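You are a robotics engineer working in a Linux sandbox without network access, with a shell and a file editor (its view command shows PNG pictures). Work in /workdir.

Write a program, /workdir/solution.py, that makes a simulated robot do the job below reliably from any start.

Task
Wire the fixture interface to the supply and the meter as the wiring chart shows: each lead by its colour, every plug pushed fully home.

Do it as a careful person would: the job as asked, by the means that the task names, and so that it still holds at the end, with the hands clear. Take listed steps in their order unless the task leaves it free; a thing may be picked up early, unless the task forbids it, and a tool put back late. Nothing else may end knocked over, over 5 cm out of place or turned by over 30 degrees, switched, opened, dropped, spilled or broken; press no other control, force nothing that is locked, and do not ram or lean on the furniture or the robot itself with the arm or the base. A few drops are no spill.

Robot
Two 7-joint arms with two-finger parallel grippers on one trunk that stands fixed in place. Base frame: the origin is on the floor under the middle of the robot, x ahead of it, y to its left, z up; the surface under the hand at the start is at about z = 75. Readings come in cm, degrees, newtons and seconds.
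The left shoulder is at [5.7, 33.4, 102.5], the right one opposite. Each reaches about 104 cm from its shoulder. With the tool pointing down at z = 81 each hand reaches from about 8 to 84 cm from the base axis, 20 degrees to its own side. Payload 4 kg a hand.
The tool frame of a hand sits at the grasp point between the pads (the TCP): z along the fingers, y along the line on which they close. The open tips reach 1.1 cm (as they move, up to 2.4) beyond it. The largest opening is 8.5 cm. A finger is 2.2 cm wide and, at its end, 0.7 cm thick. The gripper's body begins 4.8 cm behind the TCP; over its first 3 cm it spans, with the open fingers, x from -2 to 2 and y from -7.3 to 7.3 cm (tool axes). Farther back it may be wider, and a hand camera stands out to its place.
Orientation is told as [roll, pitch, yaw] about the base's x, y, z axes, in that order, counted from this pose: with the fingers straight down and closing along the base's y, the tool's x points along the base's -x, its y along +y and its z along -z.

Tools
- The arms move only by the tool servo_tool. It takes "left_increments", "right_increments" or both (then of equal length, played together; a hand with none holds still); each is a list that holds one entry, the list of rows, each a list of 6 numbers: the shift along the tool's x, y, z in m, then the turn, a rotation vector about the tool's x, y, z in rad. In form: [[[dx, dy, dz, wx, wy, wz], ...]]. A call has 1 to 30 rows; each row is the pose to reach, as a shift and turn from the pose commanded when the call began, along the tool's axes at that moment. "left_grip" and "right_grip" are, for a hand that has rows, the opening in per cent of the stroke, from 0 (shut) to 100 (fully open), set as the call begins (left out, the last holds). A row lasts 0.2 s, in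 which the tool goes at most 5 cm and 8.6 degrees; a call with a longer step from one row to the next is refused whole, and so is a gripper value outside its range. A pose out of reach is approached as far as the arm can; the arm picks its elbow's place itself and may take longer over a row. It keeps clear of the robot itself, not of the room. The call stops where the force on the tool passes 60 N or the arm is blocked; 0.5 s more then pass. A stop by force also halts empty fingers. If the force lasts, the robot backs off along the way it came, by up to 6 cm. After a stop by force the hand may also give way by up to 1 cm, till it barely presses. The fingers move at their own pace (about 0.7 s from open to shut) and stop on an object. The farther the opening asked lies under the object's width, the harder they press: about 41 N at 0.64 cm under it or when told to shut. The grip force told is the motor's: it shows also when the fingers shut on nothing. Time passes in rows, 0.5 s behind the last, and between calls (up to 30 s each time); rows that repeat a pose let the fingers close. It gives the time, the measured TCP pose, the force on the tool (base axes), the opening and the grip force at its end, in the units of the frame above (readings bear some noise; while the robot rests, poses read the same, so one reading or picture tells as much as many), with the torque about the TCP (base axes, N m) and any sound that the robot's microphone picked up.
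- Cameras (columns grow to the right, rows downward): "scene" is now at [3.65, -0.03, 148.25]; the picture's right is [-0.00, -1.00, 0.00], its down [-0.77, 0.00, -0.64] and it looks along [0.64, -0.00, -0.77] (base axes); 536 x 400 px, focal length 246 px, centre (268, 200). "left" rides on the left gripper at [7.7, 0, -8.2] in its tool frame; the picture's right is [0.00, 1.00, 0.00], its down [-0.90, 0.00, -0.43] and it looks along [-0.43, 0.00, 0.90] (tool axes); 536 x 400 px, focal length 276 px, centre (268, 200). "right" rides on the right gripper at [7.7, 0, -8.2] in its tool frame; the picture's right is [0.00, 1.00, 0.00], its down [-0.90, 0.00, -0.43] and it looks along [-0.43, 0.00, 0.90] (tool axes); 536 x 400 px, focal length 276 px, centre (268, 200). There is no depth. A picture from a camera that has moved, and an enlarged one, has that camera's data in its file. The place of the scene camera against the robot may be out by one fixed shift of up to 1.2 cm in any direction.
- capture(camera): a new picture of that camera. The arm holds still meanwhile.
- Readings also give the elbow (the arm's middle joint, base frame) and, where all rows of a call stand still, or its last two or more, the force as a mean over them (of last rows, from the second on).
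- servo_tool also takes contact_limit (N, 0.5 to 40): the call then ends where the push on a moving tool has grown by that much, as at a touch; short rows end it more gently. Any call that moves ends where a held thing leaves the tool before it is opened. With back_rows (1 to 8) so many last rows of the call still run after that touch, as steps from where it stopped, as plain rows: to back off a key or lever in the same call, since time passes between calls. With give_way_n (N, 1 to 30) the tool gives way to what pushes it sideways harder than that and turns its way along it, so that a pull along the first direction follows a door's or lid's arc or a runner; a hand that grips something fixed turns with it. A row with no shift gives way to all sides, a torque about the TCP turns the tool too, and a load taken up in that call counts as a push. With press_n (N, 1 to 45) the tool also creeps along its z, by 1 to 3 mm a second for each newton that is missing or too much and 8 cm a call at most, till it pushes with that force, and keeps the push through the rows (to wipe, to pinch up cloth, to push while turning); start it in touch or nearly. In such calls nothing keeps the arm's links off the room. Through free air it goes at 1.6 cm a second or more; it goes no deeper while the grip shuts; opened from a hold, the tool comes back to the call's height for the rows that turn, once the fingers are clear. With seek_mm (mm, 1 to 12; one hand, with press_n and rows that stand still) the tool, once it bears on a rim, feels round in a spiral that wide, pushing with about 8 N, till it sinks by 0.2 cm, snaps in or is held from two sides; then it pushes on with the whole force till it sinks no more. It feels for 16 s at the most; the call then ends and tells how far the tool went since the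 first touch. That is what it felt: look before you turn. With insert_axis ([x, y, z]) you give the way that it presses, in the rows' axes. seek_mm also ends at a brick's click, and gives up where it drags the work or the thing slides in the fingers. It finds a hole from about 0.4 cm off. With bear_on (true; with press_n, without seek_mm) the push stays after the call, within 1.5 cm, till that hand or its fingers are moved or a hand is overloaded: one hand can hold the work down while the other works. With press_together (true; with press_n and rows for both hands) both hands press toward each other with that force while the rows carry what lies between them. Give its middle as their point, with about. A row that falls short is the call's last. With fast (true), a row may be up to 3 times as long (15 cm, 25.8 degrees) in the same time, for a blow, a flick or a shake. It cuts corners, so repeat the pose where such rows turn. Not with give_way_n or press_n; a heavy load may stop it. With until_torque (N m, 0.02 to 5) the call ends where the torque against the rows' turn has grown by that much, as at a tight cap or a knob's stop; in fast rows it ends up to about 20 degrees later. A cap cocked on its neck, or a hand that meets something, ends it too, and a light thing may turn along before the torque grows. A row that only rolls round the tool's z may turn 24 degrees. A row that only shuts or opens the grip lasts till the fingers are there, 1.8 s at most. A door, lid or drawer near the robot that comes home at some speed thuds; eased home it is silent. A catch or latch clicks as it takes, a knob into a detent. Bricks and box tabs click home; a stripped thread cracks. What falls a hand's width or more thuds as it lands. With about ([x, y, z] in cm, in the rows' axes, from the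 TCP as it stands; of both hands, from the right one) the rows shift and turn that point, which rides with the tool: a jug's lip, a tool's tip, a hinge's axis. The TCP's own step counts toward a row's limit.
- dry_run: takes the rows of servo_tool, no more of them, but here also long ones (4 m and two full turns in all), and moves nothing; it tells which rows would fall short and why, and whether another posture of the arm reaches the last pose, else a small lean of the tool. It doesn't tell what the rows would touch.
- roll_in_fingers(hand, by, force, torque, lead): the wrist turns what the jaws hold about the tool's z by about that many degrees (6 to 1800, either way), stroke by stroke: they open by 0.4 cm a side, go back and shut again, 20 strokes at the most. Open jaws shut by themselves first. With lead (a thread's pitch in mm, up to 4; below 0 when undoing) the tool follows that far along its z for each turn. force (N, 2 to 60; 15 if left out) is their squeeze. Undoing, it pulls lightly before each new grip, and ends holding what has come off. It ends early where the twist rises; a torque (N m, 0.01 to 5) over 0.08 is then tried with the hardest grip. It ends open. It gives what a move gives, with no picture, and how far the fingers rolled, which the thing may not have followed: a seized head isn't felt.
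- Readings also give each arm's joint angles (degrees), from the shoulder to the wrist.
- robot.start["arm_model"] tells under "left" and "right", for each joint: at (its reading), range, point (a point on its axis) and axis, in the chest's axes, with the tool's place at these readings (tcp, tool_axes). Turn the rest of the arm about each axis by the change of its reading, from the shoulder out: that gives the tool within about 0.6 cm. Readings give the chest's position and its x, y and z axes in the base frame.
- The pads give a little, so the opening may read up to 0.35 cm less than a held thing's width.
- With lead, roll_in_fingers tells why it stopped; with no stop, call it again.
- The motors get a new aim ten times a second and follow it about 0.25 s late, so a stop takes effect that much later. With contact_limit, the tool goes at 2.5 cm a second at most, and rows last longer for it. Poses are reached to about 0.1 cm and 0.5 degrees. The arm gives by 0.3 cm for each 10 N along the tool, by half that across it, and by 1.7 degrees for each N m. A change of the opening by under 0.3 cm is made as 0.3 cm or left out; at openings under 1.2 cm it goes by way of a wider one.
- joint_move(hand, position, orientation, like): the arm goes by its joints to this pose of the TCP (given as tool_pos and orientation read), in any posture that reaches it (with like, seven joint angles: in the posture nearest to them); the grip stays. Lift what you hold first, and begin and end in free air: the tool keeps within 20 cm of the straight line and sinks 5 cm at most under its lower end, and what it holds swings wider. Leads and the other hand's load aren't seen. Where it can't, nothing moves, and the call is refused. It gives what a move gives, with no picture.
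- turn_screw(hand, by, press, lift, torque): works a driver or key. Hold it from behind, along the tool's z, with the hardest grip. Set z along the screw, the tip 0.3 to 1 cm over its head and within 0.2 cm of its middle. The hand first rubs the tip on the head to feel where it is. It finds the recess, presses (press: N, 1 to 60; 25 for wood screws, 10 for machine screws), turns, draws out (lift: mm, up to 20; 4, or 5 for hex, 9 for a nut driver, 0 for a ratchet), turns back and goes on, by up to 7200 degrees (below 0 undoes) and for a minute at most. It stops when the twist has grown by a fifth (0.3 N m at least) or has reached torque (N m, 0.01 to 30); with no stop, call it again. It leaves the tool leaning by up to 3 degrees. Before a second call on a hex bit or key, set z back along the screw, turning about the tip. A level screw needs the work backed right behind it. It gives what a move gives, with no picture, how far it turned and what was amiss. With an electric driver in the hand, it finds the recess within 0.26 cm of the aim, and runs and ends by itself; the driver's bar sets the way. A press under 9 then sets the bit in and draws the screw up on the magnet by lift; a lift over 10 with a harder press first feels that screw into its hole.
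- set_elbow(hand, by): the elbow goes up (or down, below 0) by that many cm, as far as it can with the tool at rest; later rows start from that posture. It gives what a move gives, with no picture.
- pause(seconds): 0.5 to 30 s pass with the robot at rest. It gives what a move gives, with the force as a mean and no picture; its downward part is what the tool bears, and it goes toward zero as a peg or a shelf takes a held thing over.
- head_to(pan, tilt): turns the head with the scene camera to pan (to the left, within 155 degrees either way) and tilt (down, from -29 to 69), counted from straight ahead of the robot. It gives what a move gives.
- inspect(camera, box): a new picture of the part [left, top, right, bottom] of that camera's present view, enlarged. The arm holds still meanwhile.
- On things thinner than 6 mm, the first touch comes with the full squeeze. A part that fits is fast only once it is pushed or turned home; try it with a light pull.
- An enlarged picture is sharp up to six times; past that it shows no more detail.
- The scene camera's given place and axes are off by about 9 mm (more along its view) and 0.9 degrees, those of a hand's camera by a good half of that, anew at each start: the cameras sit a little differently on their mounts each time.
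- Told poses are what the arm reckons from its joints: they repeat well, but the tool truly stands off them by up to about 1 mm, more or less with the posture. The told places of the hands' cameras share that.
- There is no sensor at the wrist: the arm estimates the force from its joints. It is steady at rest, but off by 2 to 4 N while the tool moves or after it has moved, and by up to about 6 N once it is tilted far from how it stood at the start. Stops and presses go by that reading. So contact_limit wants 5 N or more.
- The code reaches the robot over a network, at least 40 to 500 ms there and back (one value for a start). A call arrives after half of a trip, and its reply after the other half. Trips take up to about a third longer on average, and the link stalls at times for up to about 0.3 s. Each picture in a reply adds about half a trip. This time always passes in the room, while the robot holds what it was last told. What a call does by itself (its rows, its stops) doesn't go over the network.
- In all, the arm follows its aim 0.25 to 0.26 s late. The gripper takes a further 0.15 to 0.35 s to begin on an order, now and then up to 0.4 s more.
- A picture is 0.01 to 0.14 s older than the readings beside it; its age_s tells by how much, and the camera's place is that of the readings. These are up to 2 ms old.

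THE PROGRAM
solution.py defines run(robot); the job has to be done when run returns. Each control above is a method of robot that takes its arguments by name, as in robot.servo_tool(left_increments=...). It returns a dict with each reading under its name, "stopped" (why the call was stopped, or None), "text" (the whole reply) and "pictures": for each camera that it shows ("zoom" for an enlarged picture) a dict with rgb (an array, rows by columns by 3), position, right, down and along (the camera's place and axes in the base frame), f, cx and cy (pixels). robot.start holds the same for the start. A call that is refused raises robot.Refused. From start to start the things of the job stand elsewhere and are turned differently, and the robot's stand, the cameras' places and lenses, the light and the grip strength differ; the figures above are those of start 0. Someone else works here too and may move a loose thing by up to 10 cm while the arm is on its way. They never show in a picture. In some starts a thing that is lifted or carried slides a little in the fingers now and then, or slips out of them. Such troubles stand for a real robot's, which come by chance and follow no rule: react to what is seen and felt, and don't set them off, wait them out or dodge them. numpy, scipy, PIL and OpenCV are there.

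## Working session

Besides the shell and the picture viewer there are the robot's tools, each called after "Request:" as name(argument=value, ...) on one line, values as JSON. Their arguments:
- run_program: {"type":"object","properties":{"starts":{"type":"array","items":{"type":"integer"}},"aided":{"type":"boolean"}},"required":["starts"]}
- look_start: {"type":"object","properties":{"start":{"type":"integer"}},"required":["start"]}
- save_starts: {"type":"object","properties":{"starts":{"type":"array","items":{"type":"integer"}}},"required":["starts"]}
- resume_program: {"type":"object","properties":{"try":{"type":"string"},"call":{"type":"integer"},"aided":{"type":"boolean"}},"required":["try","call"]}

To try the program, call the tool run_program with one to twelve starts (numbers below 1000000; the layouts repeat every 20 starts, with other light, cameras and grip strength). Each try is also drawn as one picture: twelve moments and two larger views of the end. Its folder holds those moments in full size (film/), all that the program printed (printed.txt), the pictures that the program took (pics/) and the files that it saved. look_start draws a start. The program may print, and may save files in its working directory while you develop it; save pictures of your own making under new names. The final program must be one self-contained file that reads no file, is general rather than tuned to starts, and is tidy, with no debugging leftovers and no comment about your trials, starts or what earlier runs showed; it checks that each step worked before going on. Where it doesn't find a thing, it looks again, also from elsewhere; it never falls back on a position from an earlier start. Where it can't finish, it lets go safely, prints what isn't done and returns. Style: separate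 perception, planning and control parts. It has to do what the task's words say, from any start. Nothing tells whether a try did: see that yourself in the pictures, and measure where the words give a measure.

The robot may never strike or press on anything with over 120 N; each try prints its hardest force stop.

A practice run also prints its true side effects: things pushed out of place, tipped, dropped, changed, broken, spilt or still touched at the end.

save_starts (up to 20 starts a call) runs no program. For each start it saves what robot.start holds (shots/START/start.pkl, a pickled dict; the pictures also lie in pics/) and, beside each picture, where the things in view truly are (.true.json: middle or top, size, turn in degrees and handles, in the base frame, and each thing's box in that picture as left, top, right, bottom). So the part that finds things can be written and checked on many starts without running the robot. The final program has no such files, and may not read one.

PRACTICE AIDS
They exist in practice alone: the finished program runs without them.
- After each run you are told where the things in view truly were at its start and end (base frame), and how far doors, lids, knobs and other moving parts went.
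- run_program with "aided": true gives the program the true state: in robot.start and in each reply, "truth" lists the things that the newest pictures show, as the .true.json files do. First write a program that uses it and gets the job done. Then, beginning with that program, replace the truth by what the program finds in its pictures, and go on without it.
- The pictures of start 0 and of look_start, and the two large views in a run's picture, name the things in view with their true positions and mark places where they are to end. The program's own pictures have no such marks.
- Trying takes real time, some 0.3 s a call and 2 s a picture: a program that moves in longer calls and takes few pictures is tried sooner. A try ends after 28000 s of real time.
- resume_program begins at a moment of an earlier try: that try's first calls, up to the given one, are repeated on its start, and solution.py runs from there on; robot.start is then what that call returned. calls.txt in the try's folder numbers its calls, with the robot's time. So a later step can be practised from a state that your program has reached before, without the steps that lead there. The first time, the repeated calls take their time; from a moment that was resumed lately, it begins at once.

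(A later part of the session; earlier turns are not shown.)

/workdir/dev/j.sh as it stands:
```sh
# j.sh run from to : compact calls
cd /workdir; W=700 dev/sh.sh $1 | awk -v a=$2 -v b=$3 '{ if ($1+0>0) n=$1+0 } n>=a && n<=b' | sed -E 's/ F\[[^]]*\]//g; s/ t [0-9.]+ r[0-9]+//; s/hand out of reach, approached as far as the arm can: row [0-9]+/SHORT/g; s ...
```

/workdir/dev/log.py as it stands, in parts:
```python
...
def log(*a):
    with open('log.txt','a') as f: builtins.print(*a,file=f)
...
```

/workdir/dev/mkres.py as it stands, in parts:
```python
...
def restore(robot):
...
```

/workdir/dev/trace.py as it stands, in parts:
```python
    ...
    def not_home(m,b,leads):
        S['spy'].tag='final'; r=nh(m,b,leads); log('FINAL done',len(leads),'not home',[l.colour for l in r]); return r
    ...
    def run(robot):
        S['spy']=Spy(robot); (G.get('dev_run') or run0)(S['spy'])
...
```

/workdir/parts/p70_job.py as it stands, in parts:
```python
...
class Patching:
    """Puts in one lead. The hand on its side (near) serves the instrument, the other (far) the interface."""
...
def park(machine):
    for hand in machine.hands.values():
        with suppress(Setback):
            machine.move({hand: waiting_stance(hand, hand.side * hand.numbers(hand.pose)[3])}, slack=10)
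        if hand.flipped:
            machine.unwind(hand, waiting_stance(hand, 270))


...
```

```bash
cd /workdir && cat parts/p70_job.py
```

```text
# ============================================================================
# The job
# ============================================================================

def find_boxes(machine):
    """The socket rows as the scene camera shows them."""
    for (pan, tilt), radius in product(((0, 50), (0, 58), (20, 50), (-20, 50)), (22, 16)):
        machine.turn_head(pan, tilt)
        for ahead, across in ((0, 0), (0, 14), (0, -14), (-14, 0), (14, 0)):
            point = level(pan) * (58 + ahead) + level(pan + 90) * across + UP * (BENCH_GUESS + BOX_HEIGHT)
            rows = find_rows(find_rings(machine.look("scene", point, radius), point, (30, 36), 0.08))
            if rows:
                return rows
    raise Setback("the sockets of the interface, the supply and the meter weren't found")


def survey(machine):
    """Measures the socket rows with all cameras, which also tells the faults of the cameras and the arms."""
    machine.allow_for({camera: np.zeros_like(faults) for camera, faults in machine.faults.items()})
    for hand in machine.hands.values():
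        machine.unwind(hand, waiting_stance(hand, 230))
        machine.move({hand: waiting_stance(hand, 230)}, slack=6)
    rows = find_boxes(machine)
    view = machine.look("scene", Bench(rows).middle, 16)
    sightings = [("scene", view, *match_sockets(view, all_sockets(rows), 1.0))]
    for hand in machine.hands.values():
        slack = 3.2
        for azimuth, lean, across in ((200, -5, 0), (185, 34, -7), (195, 28, 7), (275, -30, 4), (390, -18, 6),
                                      (450, 10, 2), (450, 30, 9)):
            bench = Bench(rows)
            point = bench.middle + bench.interface.left * hand.side * across - bench.interface.back
            machine.move({hand: machine.viewing(hand, point, hand.side * azimuth, lean, 28)}, slack=10)
            view = machine.capture(hand.name)
            indices, pixels = match_sockets(view, all_sockets(rows), slack)
            if len(indices) >= 8:
                sightings.append((hand.name, view, indices, pixels))
                rows, faults, miss = adjust(rows, machine.faults, sightings)
                machine.allow_for(faults)
                slack = 1.6
        machine.move({hand: waiting_stance(hand, 450)}, slack=6)
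        machine.move({hand: waiting_stance(hand, 270)}, slack=6)
        if sum(camera == hand.name for camera, *_ in sightings) < 4 or miss > RING_NOISE:
            raise Setback(f"the {hand.name} camera's views of the sockets don't agree")
    return Bench(rows)


def read_wiring(machine, bench):
    """The leads that the chart asks for; notes where the chart stands."""
    frame = chart_frame(bench.rows)
    for nearer, radius, across in product((0, -5, 5), (17, 14, 20), (0, 6, -6)):
        tried = frame.nudged([0, across, nearer, 0, 0, 0])
        reading = read_chart(machine.look("scene", tried.at, radius), tried)
        if reading:
            leads, bench.chart = reading
            return leads
    raise Setback("the wiring chart couldn't be read")


class Patching:
    """Puts in one lead. The hand on its side (near) serves the instrument, the other (far) the interface."""

    def __init__(self, machine, bench, lead, done):
        self.machine, self.bench, self.lead, self.colour = machine, bench, lead, lead.colour
        self.side = INSTRUMENT_SIDES[lead.instrument]
        self.near, self.far = (machine.left, machine.right)[::self.side]
        self.hands = (self.far, self.near)
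        self.boxes = {self.near: lead.instrument, self.far: "interface"}
        self.free = {box: [k for k in range(SOCKET_COUNTS[box]) if all(other.sockets.get(box) != k for other in done)]
                     for box in lead.sockets}
        self.place = bench.hanging_place(self.side)
        self.tried_plugs, self.setbacks, self.far_catches, self.plugged_in = [], 0, 0, False

    def other(self, hand):
        return self.far if hand is self.near else self.near

    def holders(self):
        return [hand for hand in self.hands if hand.hold]

    def socket(self, hand):
        return self.bench.rows[self.boxes[hand]].sockets()[self.lead.sockets[self.boxes[hand]]]

    def azimuth(self, hand):
        """The side from which a hand comes to its socket: the instrument's end, or the interface's front."""
        return self.bench.rows[self.boxes[hand]].heading + (self.side * 90 if hand is self.near else 180)

    def run(self, attempts=18):
        """Goes on from whatever the hands hold, after much trouble from the bench again; tells whether it worked."""
        for attempt in range(attempts):
            try:
                if attempt % 5 == 4:
                    self.lay_down()
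                self.advance()
            except Setback as setback:
                print(f"{self.colour} lead: {setback}")
                self.setbacks += 1
                self.regroup()
            if self.plugged_in:
                return True
        self.give_up()
        return False

    def advance(self):
        """Takes the lead as far as its sockets, or till a plug is let go because it lies badly in the fingers."""
        if not self.holders():
            self.pick_up()
        if len(self.holders()) == 1:
            self.catch(self.other(*self.holders()))
        for hand in (self.near, self.far):
            if not (15 < slant_of(hand.hold) < 65 and self.measure_hold(hand)
                    and ready_for_socket(self.bench, hand.hold, self.socket(hand), self.azimuth(hand))):
                return self.let_hang(hand)
        return self.plug_in()

    # --- from the bench into the near hand

    def waiting_stance(self, hand):
        return waiting_stance(hand, 270) if hand is self.near else waiting_stance(hand, 200, 25)

    def stand_by(self, hands):
        """Takes empty hands up and aside; they turn far only there, upright."""
        goals = {hand: self.waiting_stance(hand) for hand in hands if not hand.is_at(self.waiting_stance(hand))}
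        unturned = {hand: stance(goal.at, stance_angles(hand.pose)[0]) for hand, goal in goals.items()
                    if hand.side * hand.numbers(hand.pose)[3] > 330}
        if unturned:
            self.machine.move(goals | unturned, slack=4)
        if goals:
            self.machine.move(goals, slack=4)

    def search(self):
        """The lead's plugs on the bench, each with a penalty for being hard to take or having failed before."""
        machine, bench, found = self.machine, self.bench, []
        scene = [("scene", 30, 6, 20), ("scene", 0, -10, 16), ("scene", 30, 20, 13), ("scene", 30, -6, 13),
                 ("scene", 42, 6, 16)]
        own = [(self.near.name, across, back, 25) for across, back in ((30, -5), (30, 15), (42, 5), (5, -8))]
        for camera, across, back, radius in scene + own:
            point = bench.beside(self.side, across, back)
            if len(found) >= (2 if camera == "scene" or self.tried_plugs else 1):
                break
            if camera != "scene":
                machine.move({self.near: machine.viewing(self.near, point, self.side * 270, -15, 36)},
                             openings={self.near: STROKE}, slack=10)
            view = machine.look(camera, point, radius)
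            for seen in find_lying(view, self.colour, bench.height):
                at = seen.pose.at
                if seen.quality > SURE and bench.open_to(view, at) \
                        and all(np.linalg.norm(at - plug.at) > 1.2 for plug, _ in found):
                    tries = sum(np.linalg.norm(at - tried) < 1 for tried in self.tried_plugs)
                    found.append((seen.pose, 25 * crowding(view, self.colour, seen.pose) + 4 * tries
                                  + 5 * ramp(seen.quality, SURE + 0.2, SURE)))
        if not found:
            raise Setback("it isn't to be seen on the bench")
        return found

    def pick_up(self):
        machine, hand, height = self.machine, self.near, self.bench.height
        self.stand_by(self.hands)
        options = ranked_picks(self.bench, hand, self.search())

        def over(rise):
            return hand.within_reach(pick.tool(plug, height).shifted(UP * rise), 1.0)

        for plug, pick in options[:25]:
            if machine.reaches(hand, [over(18), over(0)]):
                break
        else:
            raise Setback("its plugs can't be reached")
        self.tried_plugs.append(plug.at)
        machine.move({hand: over(18)}, openings={hand: PICK_OPENING}, slack=3)
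        for rise in (9, 2.5):
            machine.move({hand: over(rise)})
            seen = find_resting(machine.look(hand.name, plug.at, 4), self.colour, plug, height, hand.fingers())
            if seen.quality < SURE:
                raise Setback("the plug isn't where it was seen")
            if seen.pose.axes[:, 2] @ plug.axes[:, 2] < 0:
                pick.turn = 180 - pick.turn
            plug = seen.pose
        machine.travel({hand: over(0)}, pace=0.2, contact_limit=12)
        machine.grip(hand, plug)
        machine.move({hand: over(8)}, pace=0.5, slack=3)

    # --- a hanging plug into the free hand

    def catch_azimuth(self, hand):
        return self.side * (450 if hand is self.near else 205)

    def dangling_stance(self, hand):
        """Where a hand holds the lead up: the near one turned another way each time, the far one leaning to reach."""
        azimuth, lean = ((410, 340, 470)[self.far_catches % 3], 0) if hand is self.near else (220, 22)
        return hand.within_reach(dangling(hand.hold, self.place, self.side * azimuth, lean))

    def hoist(self, hand, goal):
        """Lifts the lead till its other plug is clear of everything, and only then carries it."""
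        if not hand.is_at(goal):
            azimuth, lean, _ = stance_angles(hand.pose)
            across, back = self.bench.place_of(hand.pose.at)
            top = np.r_[hand.pose.at[:2], self.place[2] + HANGING_LENGTH - 3 + 6 * (abs(across) < 18 and back > -6)]
            self.machine.move({hand: hand.within_reach(stance(top, azimuth, max(lean, -15)))}, pace=0.6, slack=4)
            if hand.flipped:
                self.machine.unwind(hand, waiting_stance(hand, 360))
            self.machine.move({hand: goal}, pace=0.7, slack=2)

    def let_hang(self, hand):
        """A hand lets go of its plug near where it will hang from the other."""
        machine, holder = self.machine, self.other(hand)
        machine.move(self.meeting(-4 if hand is self.near else 4), pace=0.7, slack=2.5)
        machine.move({hand: backed_off(placing(hand.hold.at, self.place, self.catch_azimuth(hand), 45), 3, 4)},
                     pace=0.6, slack=3)
        machine.move({holder: self.dangling_stance(holder)}, pace=0.6, slack=2)
        machine.let_go([hand], CATCH_OPENING)
        machine.move({hand: backed_off(hand.pose, 7)}, pace=0.4, slack=4)

    def watch_hanging(self, hand):
        """Looks down at the hanging plug till it is at rest; gives the last view and the plug's pose."""
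        machine, away = self.machine, self.side * (-1 if hand is self.near else 1)
        for turn, lean in np.roll([(15, 25), (0, 10), (25, 35)], -self.setbacks, axis=0):
            tool = machine.viewing(hand, self.place, self.catch_azimuth(hand) + away * turn, lean, 28)
            if hand.pose.gap(tool)[0] > 25:
                machine.move({hand: backed_off(tool, 8, 3)}, openings={hand: CATCH_OPENING}, slack=6)
            machine.move({hand: tool}, openings={hand: CATCH_OPENING}, slack=10)
            places, misses = [], 0
            while misses < 4 and len(places) < 24:
                machine.wait(0.5 + 0.25 * (len(places) % 2))
                view = machine.look(hand.name, self.place, 8)
                seen = find_hanging(view, self.colour, self.place)
                if seen.quality < SURE:
                    misses += 1
                    continue
                places.append(seen.pose.at)
                if len(places) >= 3 and np.ptp(view.project(places[-3:]), axis=0).max() \
                        * view.pixel_size(seen.pose.at) < 0.15:
                    return view, seen.pose
        raise Setback("the other plug isn't seen to hang at rest")

    def catch(self, hand):
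        """The other hand holds the lead up, and this one takes the plug that hangs from it."""
        machine, holder, azimuth = self.machine, self.other(hand), self.catch_azimuth(hand)
        self.hoist(holder, self.dangling_stance(holder))
        above, plug = self.watch_hanging(hand)
        machine.move({hand: backed_off(catching(hand, plug, azimuth), 7)}, slack=2)
        seen = fit_hanging([above, machine.look(hand.name, plug.at, 5)], self.colour,
                           plug.at + np.outer(np.linspace(-2.4, 2.4, 7), unit(plug.at - above.at)), hand.fingers())
        if seen.quality < SURE:
            raise Setback("the hanging plug isn't where it was seen")
        machine.move({hand: catching(hand, seen.pose, azimuth)}, pace=0.4)
        self.far_catches += hand is self.far
        machine.grip(hand, seen.pose)
        machine.move({hand: hand.pose.shifted(UP * 5)}, pace=0.4, slack=3)

    # --- both plugs into their sockets

    def meeting(self, near_above):
        """Poses that hold both plugs side by side over the open bench, the near one this much above the other."""
        row, middle = self.bench.interface, self.place + UP * 11
        middle[1] = np.clip(middle[1], -27, 27)
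        apart = (row.back + row.left * self.side) * 3.5 + UP * near_above / 2
        return {hand: holding(hand.hold, self.azimuth(hand), point)
                for hand, point in ((self.near, middle + apart), (self.far, middle - apart))}

    def measure_hold(self, shown):
        """A hand shows its plug from the side to the other's camera; tells whether it was seen how the plug lies."""
        machine, looker = self.machine, self.other(shown)
        for drop in (3.6, 7.0, 1.6):
            machine.move(self.meeting(-drop if shown is self.near else drop), pace=0.7, slack=2.5)
            views = [machine.look(hand.name, shown.plug.at, 3.8) for hand in (looker, shown)]
            seen = find_held(views, self.colour, shown.pose, shown.width, shown.hold)
            if seen.quality > SURE + 0.05:
                shown.hold = shown.pose.seeing(seen.pose)
                return True
        return False

    def over_sockets(self, up, out):
        return {hand: backed_off(holding(hand.hold, self.azimuth(hand), self.socket(hand), TIP), out, up)
                for hand in self.hands}

    def come_over_sockets(self):
        """Brings the pins right over their sockets, having looked whether the boxes still stand where they stood."""
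        machine, rows = self.machine, self.bench.rows
        machine.move(self.over_sockets(14, 3), pace=0.7, slack=2)
        for hand, box in self.boxes.items():
            rows[box] = track_row(machine.capture(hand.name), rows, box, self.free[box])
        if not all(hand.is_at(goal) for hand, goal in self.over_sockets(14, 3).items()):
            machine.move(self.over_sockets(14, 3), pace=0.7, slack=2)
        machine.move(self.over_sockets(1.6, 3), pace=0.6, slack=2, contact_limit=20)
        for up in (1.0, 0.6):
            machine.move(self.over_sockets(up, 0), pace=0.3, contact_limit=20)

    def see_protrusion(self, hand):
        """How far the plug stands out of the hand's socket, as its camera shows; None if it shows no plug there."""
        socket = self.socket(hand)
        seen = find_seated(self.machine.look(hand.name, socket + UP * 2, 4), self.colour, socket,
                           self.azimuth(hand), hand.fingers())
        return protrusion(seen.pose, socket) if seen.quality > SURE - 0.1 else None

    def grip_standing(self, hand, standing_out):
        """Takes the plug that stands in the hand's socket."""
        plug = Pose(self.socket(hand) + UP * (BODY_LENGTH / 2 + standing_out),
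                    axes_from(-UP, level(self.azimuth(hand))))
        self.machine.move({hand: placing(USUAL_HOLD, plug.at, self.azimuth(hand), USUAL_SLANT)}, pace=0.3,
                          contact_limit=12)
        self.machine.grip(hand, plug)

    def push_home(self, hand):
        """Pushes the held plug home; one that sticks part way in is rocked."""
        if self.machine.press_down(hand):
            return
        standing_out = self.see_protrusion(hand)
        if standing_out is None or standing_out > IN_HOLE:
            raise Setback("the pin didn't find its socket")
        if standing_out > HOME / 2 and not self.machine.rock_down(hand, self.socket(hand)):
            raise Setback("the plug doesn't go home")

    def leave(self, hands):
        self.machine.let_go(hands, RELEASE_OPENING)
        self.machine.move({hand: backed_off(hand.pose, 5, 1.5) for hand in hands}, pace=0.3, slack=3)

    def plug_in(self):
        self.come_over_sockets()
        for hand in self.hands:
            self.push_home(hand)
        self.plugged_in = True
        self.leave(self.hands)
        for hand in self.hands:
            standing_out = self.see_protrusion(hand)
            if standing_out is not None and standing_out > HOME:
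                self.grip_standing(hand, standing_out)
                self.machine.rock_down(hand, self.socket(hand))
                self.leave([hand])
        self.machine.move({hand: backed_off(hand.pose, 3, 16) for hand in self.hands}, pace=0.7, slack=6)

    # --- after trouble

    def regroup(self):
        """Gets the hands up and clear as far as they will go, with whatever they still hold."""
        machine, height, holders = self.machine, self.bench.height, self.holders()
        empty = [hand for hand in self.hands if hand not in holders]
        if holders and min(hand.pose.at[2] for hand in holders) < height + 18:
            with suppress(Setback):
                for rise, pace in ((3, 0.15), (11, 0.6)):
                    machine.travel({hand: hand.pose.shifted(UP * rise) for hand in holders}, pace)
        for hand in empty:
            with suppress(Setback):
                machine.set_fingers({hand: max(hand.width, PICK_OPENING)})
                if hand.pose.at[2] < height + 30:
                    machine.travel({hand: backed_off(hand.pose, 6 * (hand.pose.at[2] > height + 6), 2)}, pace=0.4)
                    machine.travel({hand: hand.pose.shifted(UP * max(4, height + 25 - hand.pose.at[2]))}, pace=1.0)
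        for hand in empty:
            with suppress(Setback):
                self.stand_by([hand])
            machine.unwind(hand, self.waiting_stance(hand))
        for hand in holders if empty else ():
            if hand.flipped or hand.elbow_drop()[1] > 45:
                with suppress(Setback):
                    machine.travel({hand: hand.pose.shifted(UP * max(0, height + 36 - hand.pose.at[2]))}, pace=0.6)
                machine.unwind(hand, waiting_stance(hand, 360))

    def free_spot(self):
        """Where beside the boxes a plug can be laid, pin inward, so that it is easy to take."""
        bench = self.bench
        view = self.machine.look("scene", bench.beside(self.side, 27, 4), 18)
        spots = [Pose(bench.beside(self.side, across, back), axes_from(-self.side * bench.interface.left, UP))
                 .shifted(UP * BODY_WIDTH / 2) for across in (23, 26) for back in np.arange(-5, 16, 1.5)]
        picks = ranked_picks(bench, self.near, [(spot, 25 * crowding(view, self.colour, spot)) for spot in spots])
        return picks[0][0] if picks else spots[4]

    def lay_down(self):
        """The near hand takes the lead, if it is held at all, and lays it out on the bench."""
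        machine, hand = self.machine, self.near
        if self.far.hold:
            if not hand.hold:
                self.catch(hand)
            self.let_hang(self.far)
        if not hand.hold:
            return
        self.stand_by([self.far])
        self.hoist(hand, self.dangling_stance(hand))
        spot = self.free_spot()
        azimuth, outward = azimuth_of(spot.axes[:, 2] * slant_of(hand.hold)), -spot.axes[:, 2]
        first, low = spot.at + outward * 16, laying(hand.hold, spot.at - UP * BODY_WIDTH / 2, azimuth)
        machine.move({hand: dangling(hand.hold, first + UP * 10, azimuth)}, pace=0.7, slack=2)
        machine.wait(3)
        machine.move({hand: dangling(hand.hold, first + UP * 1.5, azimuth)}, pace=0.4, slack=2)
        machine.move({hand: low.shifted(UP * 14 + outward * 2)}, pace=0.4, slack=3)
        machine.move({hand: low.shifted(UP * 2)}, pace=0.4, slack=2, contact_limit=20)
        machine.travel({hand: low}, pace=0.2, contact_limit=12)
        machine.let_go([hand], PICK_OPENING)
        machine.move({hand: hand.pose.shifted(UP * 22)}, pace=0.6, slack=6)

    def give_up(self):
        """Leaves the lead on the bench, and the hands empty and aside."""
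        for _ in range(3):
            with suppress(Setback):
                self.lay_down()
            self.regroup()
        for hand in self.holders():
            with suppress(Setback):
                low = placing(USUAL_HOLD, self.place - UP * 6, self.catch_azimuth(hand), 40)
                self.machine.travel({hand: low}, pace=0.4, contact_limit=12)
            with suppress(Setback):
                self.machine.let_go([hand], PICK_OPENING)
            self.regroup()


def park(machine):
    for hand in machine.hands.values():
        with suppress(Setback):
            machine.move({hand: waiting_stance(hand, hand.side * hand.numbers(hand.pose)[3])}, slack=10)
        if hand.flipped:
            machine.unwind(hand, waiting_stance(hand, 270))


def look_again(machine, colour, socket, heading):
    """Whether a hand's camera, from one side or another, shows a plug home in a socket."""
    hand = machine.left if socket[1] > 0 else machine.right
    for azimuth in (230, 290, 190):
        with suppress(Setback):
            machine.move({hand: machine.viewing(hand, socket, hand.side * azimuth, 15, 36)}, slack=10)
            if shows_home(machine.look(hand.name, socket + UP * 2, 4), colour, socket, heading):
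                return True
    return False


def not_home(machine, bench, leads):
    """The leads of which no camera shows both plugs home in their sockets."""
    views = {box: machine.look("scene", row.middle + UP, 0.6 * row.half_length + 5) for box, row in bench.rows.items()}
    failed = []
    for lead, (box, row) in product(leads, bench.rows.items()):
        if box in lead.sockets and lead not in failed:
            plug = lead.colour, row.sockets()[lead.sockets[box]], row.heading
            if not shows_home(views[box], *plug):
                if not look_again(machine, *plug):
                    failed.append(lead)
                park(machine)
    return failed


def prepare(machine, attempts=3):
    """The bench and the leads that the chart asks for, or None."""
    for _ in range(attempts):
        try:
            bench = survey(machine)
            return bench, working_order(read_wiring(machine, bench))
        except Setback as setback:
            print(f"survey: {setback}")
    return None


def run(robot):
    machine = Machine(robot)
    prepared = prepare(machine)
    if not prepared:
        print("Not done: no lead is put in.")
        return
    (bench, leads), done = prepared, []
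    for lead in leads:
        patching = Patching(machine, bench, lead, done)
        if patching.run():
            done.append(lead)
    park(machine)
    missing = [lead for lead in leads if lead not in done] + not_home(machine, bench, done)
    print(f"Not done: {', '.join(lead.colour for lead in missing)}." if missing else "All leads are in and home.")
```

```bash
cd /workdir && cat parts/p20_sockets.py parts/p40_chart.py; cat dev/build.sh dev/mkres.py dev/log.py dev/trace.py; cat dev/e9.py; cat tmp/ed.py tmp/lib.py
```

```text
# ============================================================================
# Perception: sockets, and the faults of cameras and arms
# ============================================================================

def peak_offset(three):
    """Where the parabola through three values peaks, counted from the middle one."""
    bend = three[0] - 2 * three[1] + three[2]
    return float(np.clip(0.5 * (three[0] - three[2]) / bend, -1, 1)) if bend < 0 else 0.0


def peaks_of(match, least, grid, step):
    """The peaks of a match over a level grid: rows of x, y, z and the match."""
    peaks = (match == ndimage.maximum_filter(match, int(1.2 / step))) & (match > least)
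    found = []
    for i, j in np.argwhere(peaks[1:-1, 1:-1]) + 1:
        fine = [peak_offset(match[i - 1:i + 2, j]), peak_offset(match[i, j - 1:j + 2]), 0]
        found.append(np.r_[grid[i, j] + np.array(fine) * step, match[i, j]])
    return np.array(sorted(found, key=lambda peak: -peak[3])[:60]).reshape(-1, 4)


def find_rings(view, centre, half, step=0.06):
    """Sockets (brass rings in dark collars) on the level of `centre`: rows of x, y, z, match."""
    grid = plane_grid(centre, half, step)
    image = view.sample(grid)
    blur = max(0.04, 0.9 * view.pixel_size(centre)) * np.sqrt(2)
    n = int(np.ceil(COLLAR_RADIUS / step))
    radius = np.hypot(*np.mgrid[-n:n + 1, -n:n + 1]) * step
    inside = (radius <= COLLAR_RADIUS - 0.1 - 0.7 * blur).astype(np.float32)
    ring = erf((radius - HOLE_RADIUS) / blur) - erf((radius - BRASS_RADIUS) / blur)
    ring = (ring - (ring * inside).sum() / inside.sum()) * inside
    ring = (ring / np.linalg.norm(ring) / np.sqrt(inside.sum())).astype(np.float32)
    inside /= inside.sum()
    warm = image[..., :2].mean(-1)
    spread = cv2.filter2D(warm ** 2, -1, inside) - cv2.filter2D(warm, -1, inside) ** 2
    match = cv2.filter2D(warm, -1, ring) / np.sqrt(np.maximum(spread, 0) + 16)
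    brass = cv2.filter2D(warm - image[..., 2], -1, ring)
    return peaks_of(match * (brass > 2), 0.7, grid, step)


@dataclass
class Row:
    """A row of sockets, counted from the robot's left; `heading` points to the box's back."""
    middle: np.ndarray
    heading: float
    count: int

    @property
    def back(self):
        return level(self.heading)

    @property
    def left(self):
        return level(self.heading + 90)

    @property
    def frame(self):
        return Pose(self.middle, axes_from(UP, self.back))

    @property
    def half_length(self):
        return (self.count - 1) * SOCKET_PITCH / 2

    def sockets(self):
        return self.middle - np.outer(np.arange(self.count) - (self.count - 1) / 2, self.left) * SOCKET_PITCH


def find_row(rings, count):
    """The best row of `count` evenly spaced rings that runs across the bench, or None."""
    best, best_score = None, 0.0
    slots = np.arange(count)
    for a, b in permutations(rings, 2):
        span = b[:3] - a[:3]
        apart = int(round(np.linalg.norm(span) / SOCKET_PITCH))
        if not 1 <= apart < count or span[1] > -abs(span[0]) \
                or abs(np.linalg.norm(span) / apart / SOCKET_PITCH - 1) > 0.08:
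            continue
        for first in range(count - apart):
            points = a[:3] + np.outer(slots - first, span / apart)
            gaps = np.linalg.norm(points[:, None] - rings[None, :, :3], axis=2)
            near = gaps.min(1) < 0.35
            score = (rings[gaps.argmin(1), 3] - gaps.min(1))[near].sum()
            if near[0] and near[-1] and near.mean() >= 0.75 and score > best_score:
                best, best_score = Row(points.mean(0), azimuth_of(span) + 90, count), score
    return best


def find_rows(rings):
    """The row of the interface and, behind it, those of the supply and the meter; or None."""
    interface = find_row(rings, SOCKET_COUNTS["interface"])
    if interface is None:
        return None
    offset = rings[:, :3] - interface.middle
    behind = (offset @ interface.back > 5) & (offset @ interface.back < 20) & (np.abs(offset @ interface.left) < 24)
    rows = {"interface": interface}
    for box, side in INSTRUMENT_SIDES.items():
        rows[box] = find_row(rings[behind & (side * offset @ interface.left > 0)], SOCKET_COUNTS[box])
    return rows if all(rows.values()) else None


def all_sockets(rows):
    return np.vstack([row.sockets() for row in rows.values()])


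def match_sockets(view, sockets, slack):
    """Which of the sockets a view shows, its camera being up to `slack` off, and at which pixels."""
    low, high = sockets.min(0), sockets.max(0)
    rings = find_rings(view, (low + high) / 2, (high - low)[:2] / 2 + slack + 2)
    rings = rings[rings[:, 3] > 0.8]
    pixels = view.project(rings[:, :3])
    best, best_score = (np.zeros(0, int), np.zeros((0, 2))), 0.0
    for rise in np.linspace(-0.6, 0.6, 5) * slack:
        offsets = view.on_plane(pixels, low + UP * rise)[:, None, :2] - sockets[None, :, :2]
        for shift in offsets[np.linalg.norm(offsets, axis=2) < slack]:
            gaps = np.linalg.norm(offsets - shift, axis=2)
            near = gaps.min(1) < 0.7
            score = (1 - gaps.min(1)[near]).sum() - 0.2 * np.linalg.norm(shift)
            if score > best_score:
                best, best_score = (gaps.argmin(1)[near], pixels[near]), score
    return best


def track_row(view, rows, box, free):
    """A box's row as the view shows its `free` sockets: the known row, unless they are seen to stand elsewhere."""
    row = rows[box]
    rings = find_rings(view, row.middle, (13, 13 + row.count * SOCKET_PITCH / 2))
    others = all_sockets({name: other for name, other in rows.items() if name != box})
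    rings = rings[(rings[:, 3] > 0.85) & (cdist(rings[:, :3], others).min(1) > 0.8), :3]
    if not len(rings):
        return row

    def placed(x):
        return Row(row.middle + [x[0], x[1], 0], row.heading + x[2], row.count)

    def gaps(x):
        return cdist(placed(x).sockets()[free], rings).min(1)

    moves = [np.r_[(ring - socket)[:2], turn] for turn in range(-20, 21)
             for socket in placed([0, 0, turn]).sockets()[free] for ring in rings]
    move = max(moves, key=lambda x: ramp(gaps(x), 0.5, 0.1).sum() - np.linalg.norm(x) / 50)
    seen = gaps(move) < 0.4
    if seen.mean() < 0.7 or np.sum(gaps(np.zeros(3)) < 0.2) > 0.6 * seen.sum():
        return row
    return placed(least_squares(lambda x: np.r_[gaps(x)[seen], 0.01 * (x - move)], move + 0.01).x)


def adjust(rows, faults, sightings):
    """Socket rows and faults that explain the sightings (camera, view, indices, pixels) best, and the usual miss."""
    cameras = list(faults)
    spread = np.tile(FAULT_SPREAD, len(cameras))

    def unpack(x):
        new_rows = {box: Row(np.r_[x[3 * k:3 * k + 2], x[9]], x[3 * k + 2], row.count)
                    for k, (box, row) in enumerate(rows.items())}
        return new_rows, dict(zip(cameras, x[10:].reshape(len(cameras), -1)))

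    def misses(x):
        new_rows, new_faults = unpack(x)
        sockets = all_sockets(new_rows)
        return np.concatenate([(view.correct(new_faults[camera]).project(sockets[indices]) - pixels).ravel()
                               * view.pixel_size(sockets[0]) for camera, view, indices, pixels in sightings])

    def errors(x):
        """The misses, of which large ones count less, and how unlikely the faults are."""
        scaled = misses(x) / RING_NOISE
        return np.r_[scaled / (1 + scaled ** 2) ** 0.25, x[10:] / spread]

    first = np.concatenate([[*row.middle[:2], row.heading] for row in rows.values()]
                           + [[rows["interface"].middle[2]]] + list(faults.values()))
    fit = least_squares(errors, first, x_scale=np.r_[np.ones(10), spread], ftol=1e-4)
    return (*unpack(fit.x), float(np.median(np.abs(misses(fit.x)))))


# ============================================================================
# Perception: the wiring chart
# ============================================================================

@dataclass
class Lead:
    """One line of the chart: the lead's colour, its instrument, and its socket there and on the interface."""
    colour: str
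    instrument: str
    instrument_socket: int
    interface_socket: int

    @property
    def sockets(self):
        return {self.instrument: self.instrument_socket, "interface": self.interface_socket}


def chart_frame(rows):
    """About where the chart's diagram stands: x up the chart, y to its left."""
    interface = rows["interface"]
    foot = np.mean([rows[box].middle for box in INSTRUMENT_SIDES], axis=0) + interface.back * CHART_BEHIND
    upward = UP * np.cos(np.radians(CHART_LEAN)) + interface.back * np.sin(np.radians(CHART_LEAN))
    return Pose(foot - UP * BOX_HEIGHT + upward * 21.5, axes_from(np.cross(upward, interface.left), upward))


def find_dots(image, grid, step):
    """Discs with a dark outline: rows of x, y, z, match."""
    light = np.log(image.mean(-1) + 10)

    def round_about(radius):
        return np.array([ndimage.shift(light, level(azimuth)[:2] * radius / step, order=1, mode="nearest")
                         for azimuth in range(0, 360, 20)])

    rim = np.minimum(round_about(DOT_RADIUS - 0.1), round_about(DOT_RADIUS))
    darker = np.percentile(round_about(DOT_RADIUS + 0.25) - rim, 25, axis=0)
    match = np.minimum(darker, 0.3 + 0.1 * darker) - round_about(DOT_RADIUS - 0.3).std(0)
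    return peaks_of(cv2.GaussianBlur(match, (0, 0), 0.7) + 0.5, 0.52, grid, step)


def read_chart(view, frame, step=0.08):
    """The leads that the diagram shows, from the colours of the dots at their ends, and its true frame; or None."""
    grid = plane_grid([0, 0, 0], (11, 24), step)
    rows = find_rows(find_dots(view.sample(frame.to_base(grid)), grid, step))
    if rows is None:
        return None
    patch = plane_grid([0, 0, 0], (0.2, 0.2), 0.1).reshape(1, -1, 3)
    dots = {box: np.median(view.sample(frame.to_base(row.sockets()[:, None] + patch)), axis=1)[None]
            for box, row in rows.items()}
    paper = np.percentile(view.sample(frame.to_base(grid)).max(-1), 70) / 255

    def places(rgb):
        """For each colour the dot that has it, or None if a colour is missing."""
        match = np.vstack([likeness(rgb, colour, 0.6 * paper) for colour in COLOURS])
        match[COLOURS.index("white")] *= ramp(rgb.max(-1)[0] / 255, 0.6 * paper, 0.95 * paper)
        chosen = linear_sum_assignment(match, maximize=True)
        return chosen[1] if match[chosen].min() > 0.4 else None

    ends = [(box, socket) for box in INSTRUMENT_SIDES for socket in range(SOCKET_COUNTS[box])]
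    upper, lower = places(np.hstack([dots[box] for box in INSTRUMENT_SIDES])), places(dots["interface"])
    if upper is None or lower is None:
        return None
    return ([Lead(colour, *ends[end], int(socket)) for colour, end, socket in zip(COLOURS, upper, lower)],
            frame.shifted(frame.axes[:, 1] * rows["interface"].middle[1]))


#!/bin/bash
# usage: build.sh [overlay files...]
cd /workdir; cat parts/p*.py "$@" > solution.py; python -m py_compile solution.py && wc -l solution.py
# mkres.py run call -> tmp/res.py : overlay with restore(robot) -> machine, bench, leads
import sys,glob,pickle,base64,re,os
run,call=sys.argv[1],int(sys.argv[2]); n=int(re.search(r'start(\d+)',run)[1])
s=pickle.load(open(f'/workdir/shots/{n%20}/start.pkl','rb'))
faults,rows=pickle.load(open(run+'/survey.pk','rb'))
P=sorted((int(os.path.basename(f).split('_')[0]),f) for f in glob.glob(run+'/[0-9]*.pkl')+glob.glob(run+'/pics/[0-9]*.pkl'))
f=[f for k,f in P if k<=call][-1] if len(sys.argv)<4 else [f for k,f in P if k==int(sys.argv[3])][0]
holds=pickle.load(open(f,'rb'))['extra']['holds']; print(f,list(holds))
blob=base64.b64encode(pickle.dumps(dict(start={k:s[k] for k in('arm_model','chest position','chest axes')},faults=faults,rows=rows,holds=holds))).decode()
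open('/workdir/tmp/res.py','w').write(f'''
import base64
def restore(robot):
    D=pickle.loads(base64.b64decode("{blob}"))
    robot.start=dict(robot.start,**D['start'])
    m=Machine(robot); m.allow_for(D['faults'])
    rows={{k:Row(a,b,c) for k,a,b,c in D['rows']}}
    for h,(a,b) in D['holds'].items(): m.hands[h].hold=Pose(a,b)
    robot.extra=lambda:dict(mounts=m.faults,holds={{h.name:(h.hold.at,h.hold.axes) for h in m.hands.values() if h.hold}})
    pickle.dump((m.faults,D['rows']),open('survey.pk','wb'))
    W=dict(black=('supply',3,1),orange=('supply',2,4),red=('supply',1,0),yellow=('supply',0,2),blue=('meter',0,7),green=('meter',1,5),white=('meter',2,9),purple=('meter',3,6))
    return m,Bench(rows,chart_frame(rows)),{{c:Lead(c,*w) for c,w in W.items()}}
''')

# ---- development overlay -------------------------------------------------
import builtins, pickle, time
np.set_printoptions(suppress=True, precision=2, linewidth=220)
def log(*a):
    with open('log.txt','a') as f: builtins.print(*a,file=f)
class Spy:
    def __init__(s,robot):
        s.r=robot; s.start=robot.start; s.Refused=robot.Refused; s.n=0; s.last=dict(robot.start); s.tag=''; s.extra=lambda:None; s.t0=time.time(); s.truth=robot.start.get('truth')
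        if len(s.start.get('pictures') or {})<3: s.start=dict(s.start,pictures={c:robot.capture(camera=c)['pictures'][c] for c in('scene','left','right')})
    def __getattr__(s,name):
        fn=getattr(s.r,name)
        def call(**kw):
            s.n+=1
            try: rep=fn(**kw)
            except s.r.Refused as e:
                log(s.n,'REFUSED',name,e); raise
            s.last.update(rep)
            if rep.get('truth') is not None: s.truth=rep['truth']
            if name in('capture','inspect'):
                pic=dict(list(rep['pictures'].values())[0]); fn_=f"{s.n:03d}_{s.tag}_{kw['camera']}"
                cv2.imwrite(fn_+'.png',pic.pop('rgb')[...,::-1])
                pickle.dump(dict(pic=pic,camera=kw['camera'],truth=rep.get('truth'),extra=s.extra(),read={k:v for k,v in s.last.items() if k not in('pictures','arm_model','truth','text')}),open(fn_+'.pkl','wb'))
                log(s.n,'PIC',fn_)
            elif name=='dry_run': log(s.n,'DRY',{k:v for k,v in rep.items() if k not in ('truth','pictures','text') and not k.startswith(('left_','right_','chest','head'))},rep['text'][:400].replace('\n',' | '))
            else:
                hs=[h for h in('left','right') if h+'_increments' in kw or kw.get('hand')==h]
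                txt=[l for l in rep['text'].split('\n') if not l.startswith(('time','left_','right_','chest','head'))]
                log(s.n,name[:5],'t',rep.get('time'),'r%d'%(time.time()-s.t0),{k:(round(v,1) if isinstance(v,float) else v) for k,v in kw.items() if 'incre' not in k and k not in('insert_axis','like','position','orientation')} or '',*[f"{h[0].upper()} {rep[h+'_tool_pos']} {rep[h+'_orientation']} F{rep[h+'_force']} w{rep[h+'_width']}/{rep[h+'_gripper_force']:.0f} J{[int(j) for j in rep[h+'_joint angles']]}".replace(', ',',') for h in hs],' | '.join(txt)[:420])
            return rep
        return call
def _trace():
    G=globals(); S={}
    def near_truth(colour,pose):
        T=[t for t in (S['spy'].truth or []) if t['name']==colour+' patch plug']
        if not T or pose is None: return ''
        t=min(T,key=lambda t:np.linalg.norm(t['centre']-pose.at)); return f"err {pose.to_base([0,0,0.29])-t['centre']} tilt {t['tilt']}"
    depth=[0]
    def wrapfit(name):
        fn=G[name]
        def w(*a,**k):
            depth[0]+=1; t=time.process_time()
            try: r=fn(*a,**k)
            finally: depth[0]-=1
            if depth[0]==0:
                for s in (r if isinstance(r,list) else [r])[:3]:
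                    log('   FIT',name,a[1],'q%.2f'%s.quality,*(() if s.pose is None else (s.pose.at,'tilt %.1f az %.0f'%(np.degrees(np.arccos(np.clip(-s.pose.axes[2,2],-1,1))),azimuth_of(s.pose.axes[:,2 if abs(s.pose.axes[2,2])<.7 else 0])),near_truth(a[1],s.pose))),'cpu %.1f'%(time.process_time()-t))
            return r
        G[name]=w
    for n in ('fit_plug','find_lying','find_resting','find_hanging','fit_hanging','find_held','find_seated'): wrapfit(n)
    def wrapm(name):
        fn=getattr(Patching,name)
        def w(self,*a,**k):
            log('>>',self.colour,name,*[getattr(x,'name','') for x in a]); old=S['spy'].tag; S['spy'].tag=self.colour+'_'+name.replace('_','')
            try: r=fn(self,*a,**k)
            except Setback as e: log('SETBACK',name,e); raise
            finally: S['spy'].tag=old
            if name in('measure_hold','catch','pick_up'): log('   HOLD',*[f"{h.name} {h.hold.at} slant {slant_of(h.hold):.1f} w {h.width} ready {ready_for_socket(self.bench,h.hold,self.socket(h),self.azimuth(h))}" for h in (a or [self.near if name=='pick_up' else self.far])])
            if name=='see_protrusion': log('   PROUD',a[0].name,r if r is None else round(r,2))
            return r
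        setattr(Patching,name,w)
    for n,f in list(vars(Patching).items()):
        if n in('pick_up','search','hoist','let_hang','watch_hanging','catch','measure_hold','push_home','plug_in','regroup','lay_down','come_over_sockets','see_protrusion','grip_standing','free_spot','give_up'): wrapm(n)
    rd=Machine.rock_down
    def rock_down(m,h,s):
        log('   ROCK',h.name); r=rd(m,h,s); log('   ROCKED',r); return r
    Machine.rock_down=rock_down
    co=Patching.come_over_sockets
    def cos_(self):
        co(self); log('   AIMERR',*[h.pose.at-g.at for h,g in self.over_sockets(.6,0).items()])
    Patching.come_over_sockets=cos_
    sv=G['survey']
    def survey(m):
        S['spy'].extra=lambda:dict(mounts=m.faults,holds={h.name:(h.hold.at,h.hold.axes) for h in m.hands.values() if h.hold})
        b=sv(m); log('SURVEY',[(r.middle,round(float(r.heading),1)) for r in b.rows.values()],[(x[:3],np.degrees(x[3:])) for x in m.faults.values()])
        pickle.dump((m.faults,[(k,r.middle,r.heading,r.count) for k,r in b.rows.items()]),open('survey.pk','wb')); return b
    G['survey']=survey
    rp=G['ranked_picks']
    def ranked_picks(b,h,found):
        r=rp(b,h,found); log('   PICKS',np.round([p for _,p in found],1),[(p.at[:2],k) for p,k in r[:2]]); return r
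    G['ranked_picks']=ranked_picks
    tr=G['track_row']
    def track_row(view,rows,box,free):
        t=time.process_time(); r=tr(view,rows,box,free); S0=rows[box].sockets()[free]; rings=find_rings(view,rows[box].middle,(13,13+rows[box].count*1.7)); D=cdist(S0,rings[:,:3]) if len(rings) else np.full((len(S0),1),9.); ok=D.min(1)<.5
        log('   TRACK',box,'MOVED %s %.1f'%(r.middle-rows[box].middle,r.heading-rows[box].heading) if r is not rows[box] else 'same',f'{ok.sum()}/{len(free)}',*(((rings[D.argmin(1)][ok,:3]-S0[ok]).mean(0)[:2],'min %.2f'%rings[D.argmin(1)][ok,3].min()) if ok.any() else ()),'false',rings[cdist(rings[:,:3],all_sockets(rows)).min(1)>.8,3][:2],'cpu %.1f'%(time.process_time()-t)); return r
    G['track_row']=track_row
    nh=G['not_home']
    def not_home(m,b,leads):
        S['spy'].tag='final'; r=nh(m,b,leads); log('FINAL done',len(leads),'not home',[l.colour for l in r]); return r
    G['not_home']=not_home
    run0=G['run']
    def run(robot):
        S['spy']=Spy(robot); (G.get('dev_run') or run0)(S['spy'])
    G['run']=run
_trace()
def dev_run(robot):
    m,b,leads=restore(robot); done=[leads[c] for c in('black','orange')]; p=Patching(m,b,leads['red'],done)
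    log('RESULT',p.run()); done.append(leads['red']); park(m)
    log('NOTHOME',not_home(m,b,done))
    for c in('black','red'):
        for box,k in leads[c].sockets.items(): log('AGAIN',c,box,look_again(m,c,b.rows[box].sockets()[k],b.rows[box].heading)); park(m)
    log('AGAIN none',look_again(m,'black',b.rows['meter'].sockets()[1],0)); park(m)
def sub(p,old,new):
    p='/workdir/parts/'+p if '/' not in p else p
    s=open(p).read(); assert s.count(old)==1,(p,old,s.count(old)); open(p,'w').write(s.replace(old,new))
def between(p,a,b,new):
    p='/workdir/parts/'+p if '/' not in p else p
    s=open(p).read(); i=s.index(a); j=s.index(b,i) if b else len(s); open(p,'w').write(s[:i]+new+s[j:])
H,G,S,P,C,PL,CT,J='p00_head.py p10_geometry.py p20_sockets.py p30_plugs.py p40_chart.py p50_planning.py p60_control.py p70_job.py'.split()
import sys,pickle,time,glob,json,os
for f in sorted(glob.glob('/workdir/parts/p*.py')): exec(open(f).read())
np.set_printoptions(suppress=True,precision=2,linewidth=200)
def load(f):
    f=f[:-4] if f[-4]=='.' else f
    d=pickle.load(open(f+'.pkl','rb'))
    if 'rgb' not in d['pic']: d['pic']['rgb']=cv2.imread(f+'.png')[...,::-1]
    return d
def draw(view,plug,hiding=(),centre=None,half=3.5,size=300,text=''):
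    c=view.project(plug.at if centre is None else centre); r=half/view.pixel_size(plug.at); k=size/(2*r)
    M=np.array([[k,0,size/2-k*c[0]],[0,k,size/2-k*c[1]]]); im=cv2.warpAffine(view.rgb,M,(size,size),flags=cv2.INTER_CUBIC).clip(0,255).astype(np.uint8)[...,::-1].copy()
    p,n,parts=outline(plug,view,hiding)
    for u in view.project(p): cv2.circle(im,tuple(int(round(x*16)) for x in M@np.r_[u,1]),20,(255,0,255) ,-1,cv2.LINE_AA,4)
    cv2.putText(im,text,(2,12),0,0.42,(0,255,255),1); return im
def sheet(ims,cols,out='/workdir/tmp/a.png'):
    ims=ims+[ims[0]*0]*(-len(ims)%cols); cv2.imwrite(out,np.vstack([np.hstack(ims[i:i+cols]) for i in range(0,len(ims),cols)]))
def tool_of(read,h): return Pose(np.array(read[h+'_tool_pos']),Rotation.from_euler('xyz',read[h+'_orientation'],degrees=True).as_matrix()*[-1,1,-1])
def start_of(run): return pickle.load(open(f"/workdir/shots/{int(run.split('start')[1].split('/')[0])%20}/start.pkl",'rb'))
def view_of(d,faults,links):
    c=d['camera']; return View(d['pic'],faults[c],*(() if c=='scene' else (links[c].twists(np.array(d['read'][c+'_joint angles'])),)))
def calib(run):
    st=start_of(run); links={h:Linkage(st,h) for h in('left','right')}
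    mounts,rr=pickle.load(open(run+'/survey.pk','rb')); rows={k:Row(m,h,c) for k,m,h,c in rr}
    if len(mounts['left'])==13: return rows,mounts,links
    F={c:np.r_[m,np.zeros(7)] for c,m in mounts.items()}; sight=[]
    for f in sorted(glob.glob(run+'/0[0-2]*__*.pkl'))[1:]:
        d=load(f); v=view_of(d,F,links); i,p=match_sockets(v,all_sockets(rows),1.0)
        if len(i)>=8: sight.append((d['camera'],v,i,p))
    t=time.time(); rows,F,miss=adjust(rows,F,sight); print(run,'adjust %.1fs miss %.3f'%(time.time()-t,miss),[(r.middle,round(float(r.heading),2)) for r in rows.values()])
    return rows,F,links
def true_tool(d,h,F,links): return ORIGIN.nudged(F[h][6:]@links[h].twists(np.array(d['read'][h+'_joint angles']))).carrying(tool_of(d['read'],h))
def angle_between(a,b): return float(np.degrees(np.arccos(np.clip(unit(a)@unit(b),-1,1))))
```

```bash
cd /workdir && python dev/mkres.py runs/032_start24 75 76 && cat > dev/e9.py <<'E'
def dev_run(robot):
    m,b,leads=restore(robot); p=Patching(m,b,leads['black'],[])
    log('RESULT',p.run()); park(m)
    log('NOTHOME',not_home(m,b,[leads['black']]))
E
dev/build.sh dev/log.py tmp/res.py dev/e9.py dev/trace.py; dev/j.sh runs/032_start24 66 80; ls runs | tail -5
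```

```text
runs/032_start24/076_black_measurehold_right.pkl ['left', 'right']
1735 solution.py
66 pause {'seconds': 0.8} 
   FIT find_hanging black q0.92 [52.01 24.48 84.29] tilt 2.9 az 34 
68 pause {'seconds': 0.5} 
   FIT find_hanging black q0.92 [52.05 24.51 84.25] tilt 3.0 az 34 
70 servo  R [45.17,19.71,85.94] [-0.1,-40.0,35.0] w3.93/0 J[74,42,21,100,52,4,100]
   FIT fit_plug black q0.90 [51.31 23.9  85.11] tilt 4.0 az 35 
   FIT fit_plug black q0.89 [51.31 23.9  85.11] tilt 3.9 az 35 
   FIT fit_plug black q0.80 [51.51 24.06 84.88] tilt 2.8 az 35 
72 servo  R [50.17,23.06,86.66] [0.3,-40.8,34.9] w3.93/0 J[62,45,7,89,51,12,108]
73 servo {'right_grip': 0.0} R [50.17,23.06,86.66] [0.3,-40.8,34.9] w1.33/30 J[62,45,7,89,51,12,108]
74 servo  R [50.17,23.17,91.7] [0.4,-40.8,34.9] w1.33/30 J[58,40,0,86,46,19,117]
   HOLD right [-0.13  0.    2.09] slant 37.9 w 1.33 ready True
>> black measure_hold left
75 servo  L [55.5,29.38,96.92] [0.0,-38.1,-89.8] w1.27/30 J[-3,36,22,84,-47,84,-50] R [47.19,20.39,100.26] [-0.4,-38.3,0.1] w1.33/30 J[70,41,6,66,35,61,99] 
   FIT find_held black q0.88 [55.56 27.56 95.35] tilt 13.9 az 89 
   HOLD left [-0.5   0.01  2.28] slant 52.0 w 1.27 ready False
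>> black lay_down
>> black let_hang
78 servo  L [55.52,29.53,99.99] [0.2,-52.0,-90.3] w1.27/30 J[-12,39,18,81,-54,94,-46] R [47.09,20.36,96.54] [0.3,-37.7,-0.4] w1.33/30 J[70,43,6,69,36,56,95] 
79 servo  R [47.89,21.97,91.41] [-0.4,-45.0,25.4] w1.33/30 J[73,41,15,91,55,21,91]
80 servo  L [55.48,28.09,111.72] [0.0,0.2,-130.1] w1.27/30 J[18,26,23,60,-9,94,-48]
032_start33
032_start34
032_start35
032_start36
032_start37
```

Request:
resume_program(try="032_start24", call=75)

```text
start 24: the program ran to its end; ended at 165 s after 27 calls; force stops 0; side effects: none; picture: runs/033_start24/film.png
truly, at the start (base frame, cm): yellow patch lead middle [60.5, 34.6, 75.3]; yellow patch plug middle [58.5, 25.9, 75.6], turned -179.0 degrees; yellow patch plug middle [62.7, 25.9, 75.6], turned -179.0 degrees; red patch lead middle [43.9, 30.9, 75.3]; red patch plug middle [40.0, 22.9, 75.6], turned 168.0 degrees; red patch plug middle [44.1, 22.0, 75.6], turned 168.0 degrees; orange patch lead middle [68.2, 33.0, 75.3]; orange patch plug middle [65.8, 24.4, 75.6], turned 178.0 degrees; orange patch plug middle [70.0, 24.2, 75.6], turned 178.0 degrees; black patch lead middle [50.2, 35.5, 75.3]; black patch plug middle [50.1, 26.6, 75.6], turned -167.0 degrees; black patch plug middle [54.2, 27.5, 75.6], turned -168.0 degrees; blue patch lead middle [61.4, -34.8, 75.3]; blue patch plug middle [56.7, -27.1, 75.6], turned 18.0 degrees; blue patch plug middle [60.7, -25.9, 75.6], turned 18.0 degrees; green patch lead middle [41.6, -34.8, 75.3]
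truly, at the end (base frame, cm): yellow patch lead middle [60.5, 34.6, 75.3]; yellow patch plug middle [58.5, 25.9, 75.6], turned -179.0 degrees; yellow patch plug middle [62.7, 25.9, 75.6], turned -179.0 degrees; red patch lead middle [43.9, 30.9, 75.3]; red patch plug middle [40.0, 22.9, 75.6], turned 168.0 degrees; red patch plug middle [44.1, 22.0, 75.6], turned 168.0 degrees; orange patch lead middle [68.2, 33.0, 75.3]; black patch lead middle [54.3, 3.5, 86.2]; black patch plug middle [61.5, 2.9, 80.9], turned 0.0 degrees; blue patch lead middle [61.4, -34.8, 75.3]; blue patch plug middle [56.7, -27.1, 75.6], turned 18.0 degrees; blue patch plug middle [60.7, -25.9, 75.6], turned 18.0 degrees; green patch lead middle [41.6, -34.8, 75.3]; green patch plug middle [38.1, -26.6, 75.6], turned 9.0 degrees; green patch plug middle [42.2, -25.9, 75.6], turned 9.0 degrees; white patch lead middle [73.4, -30.1, 75.3]
```

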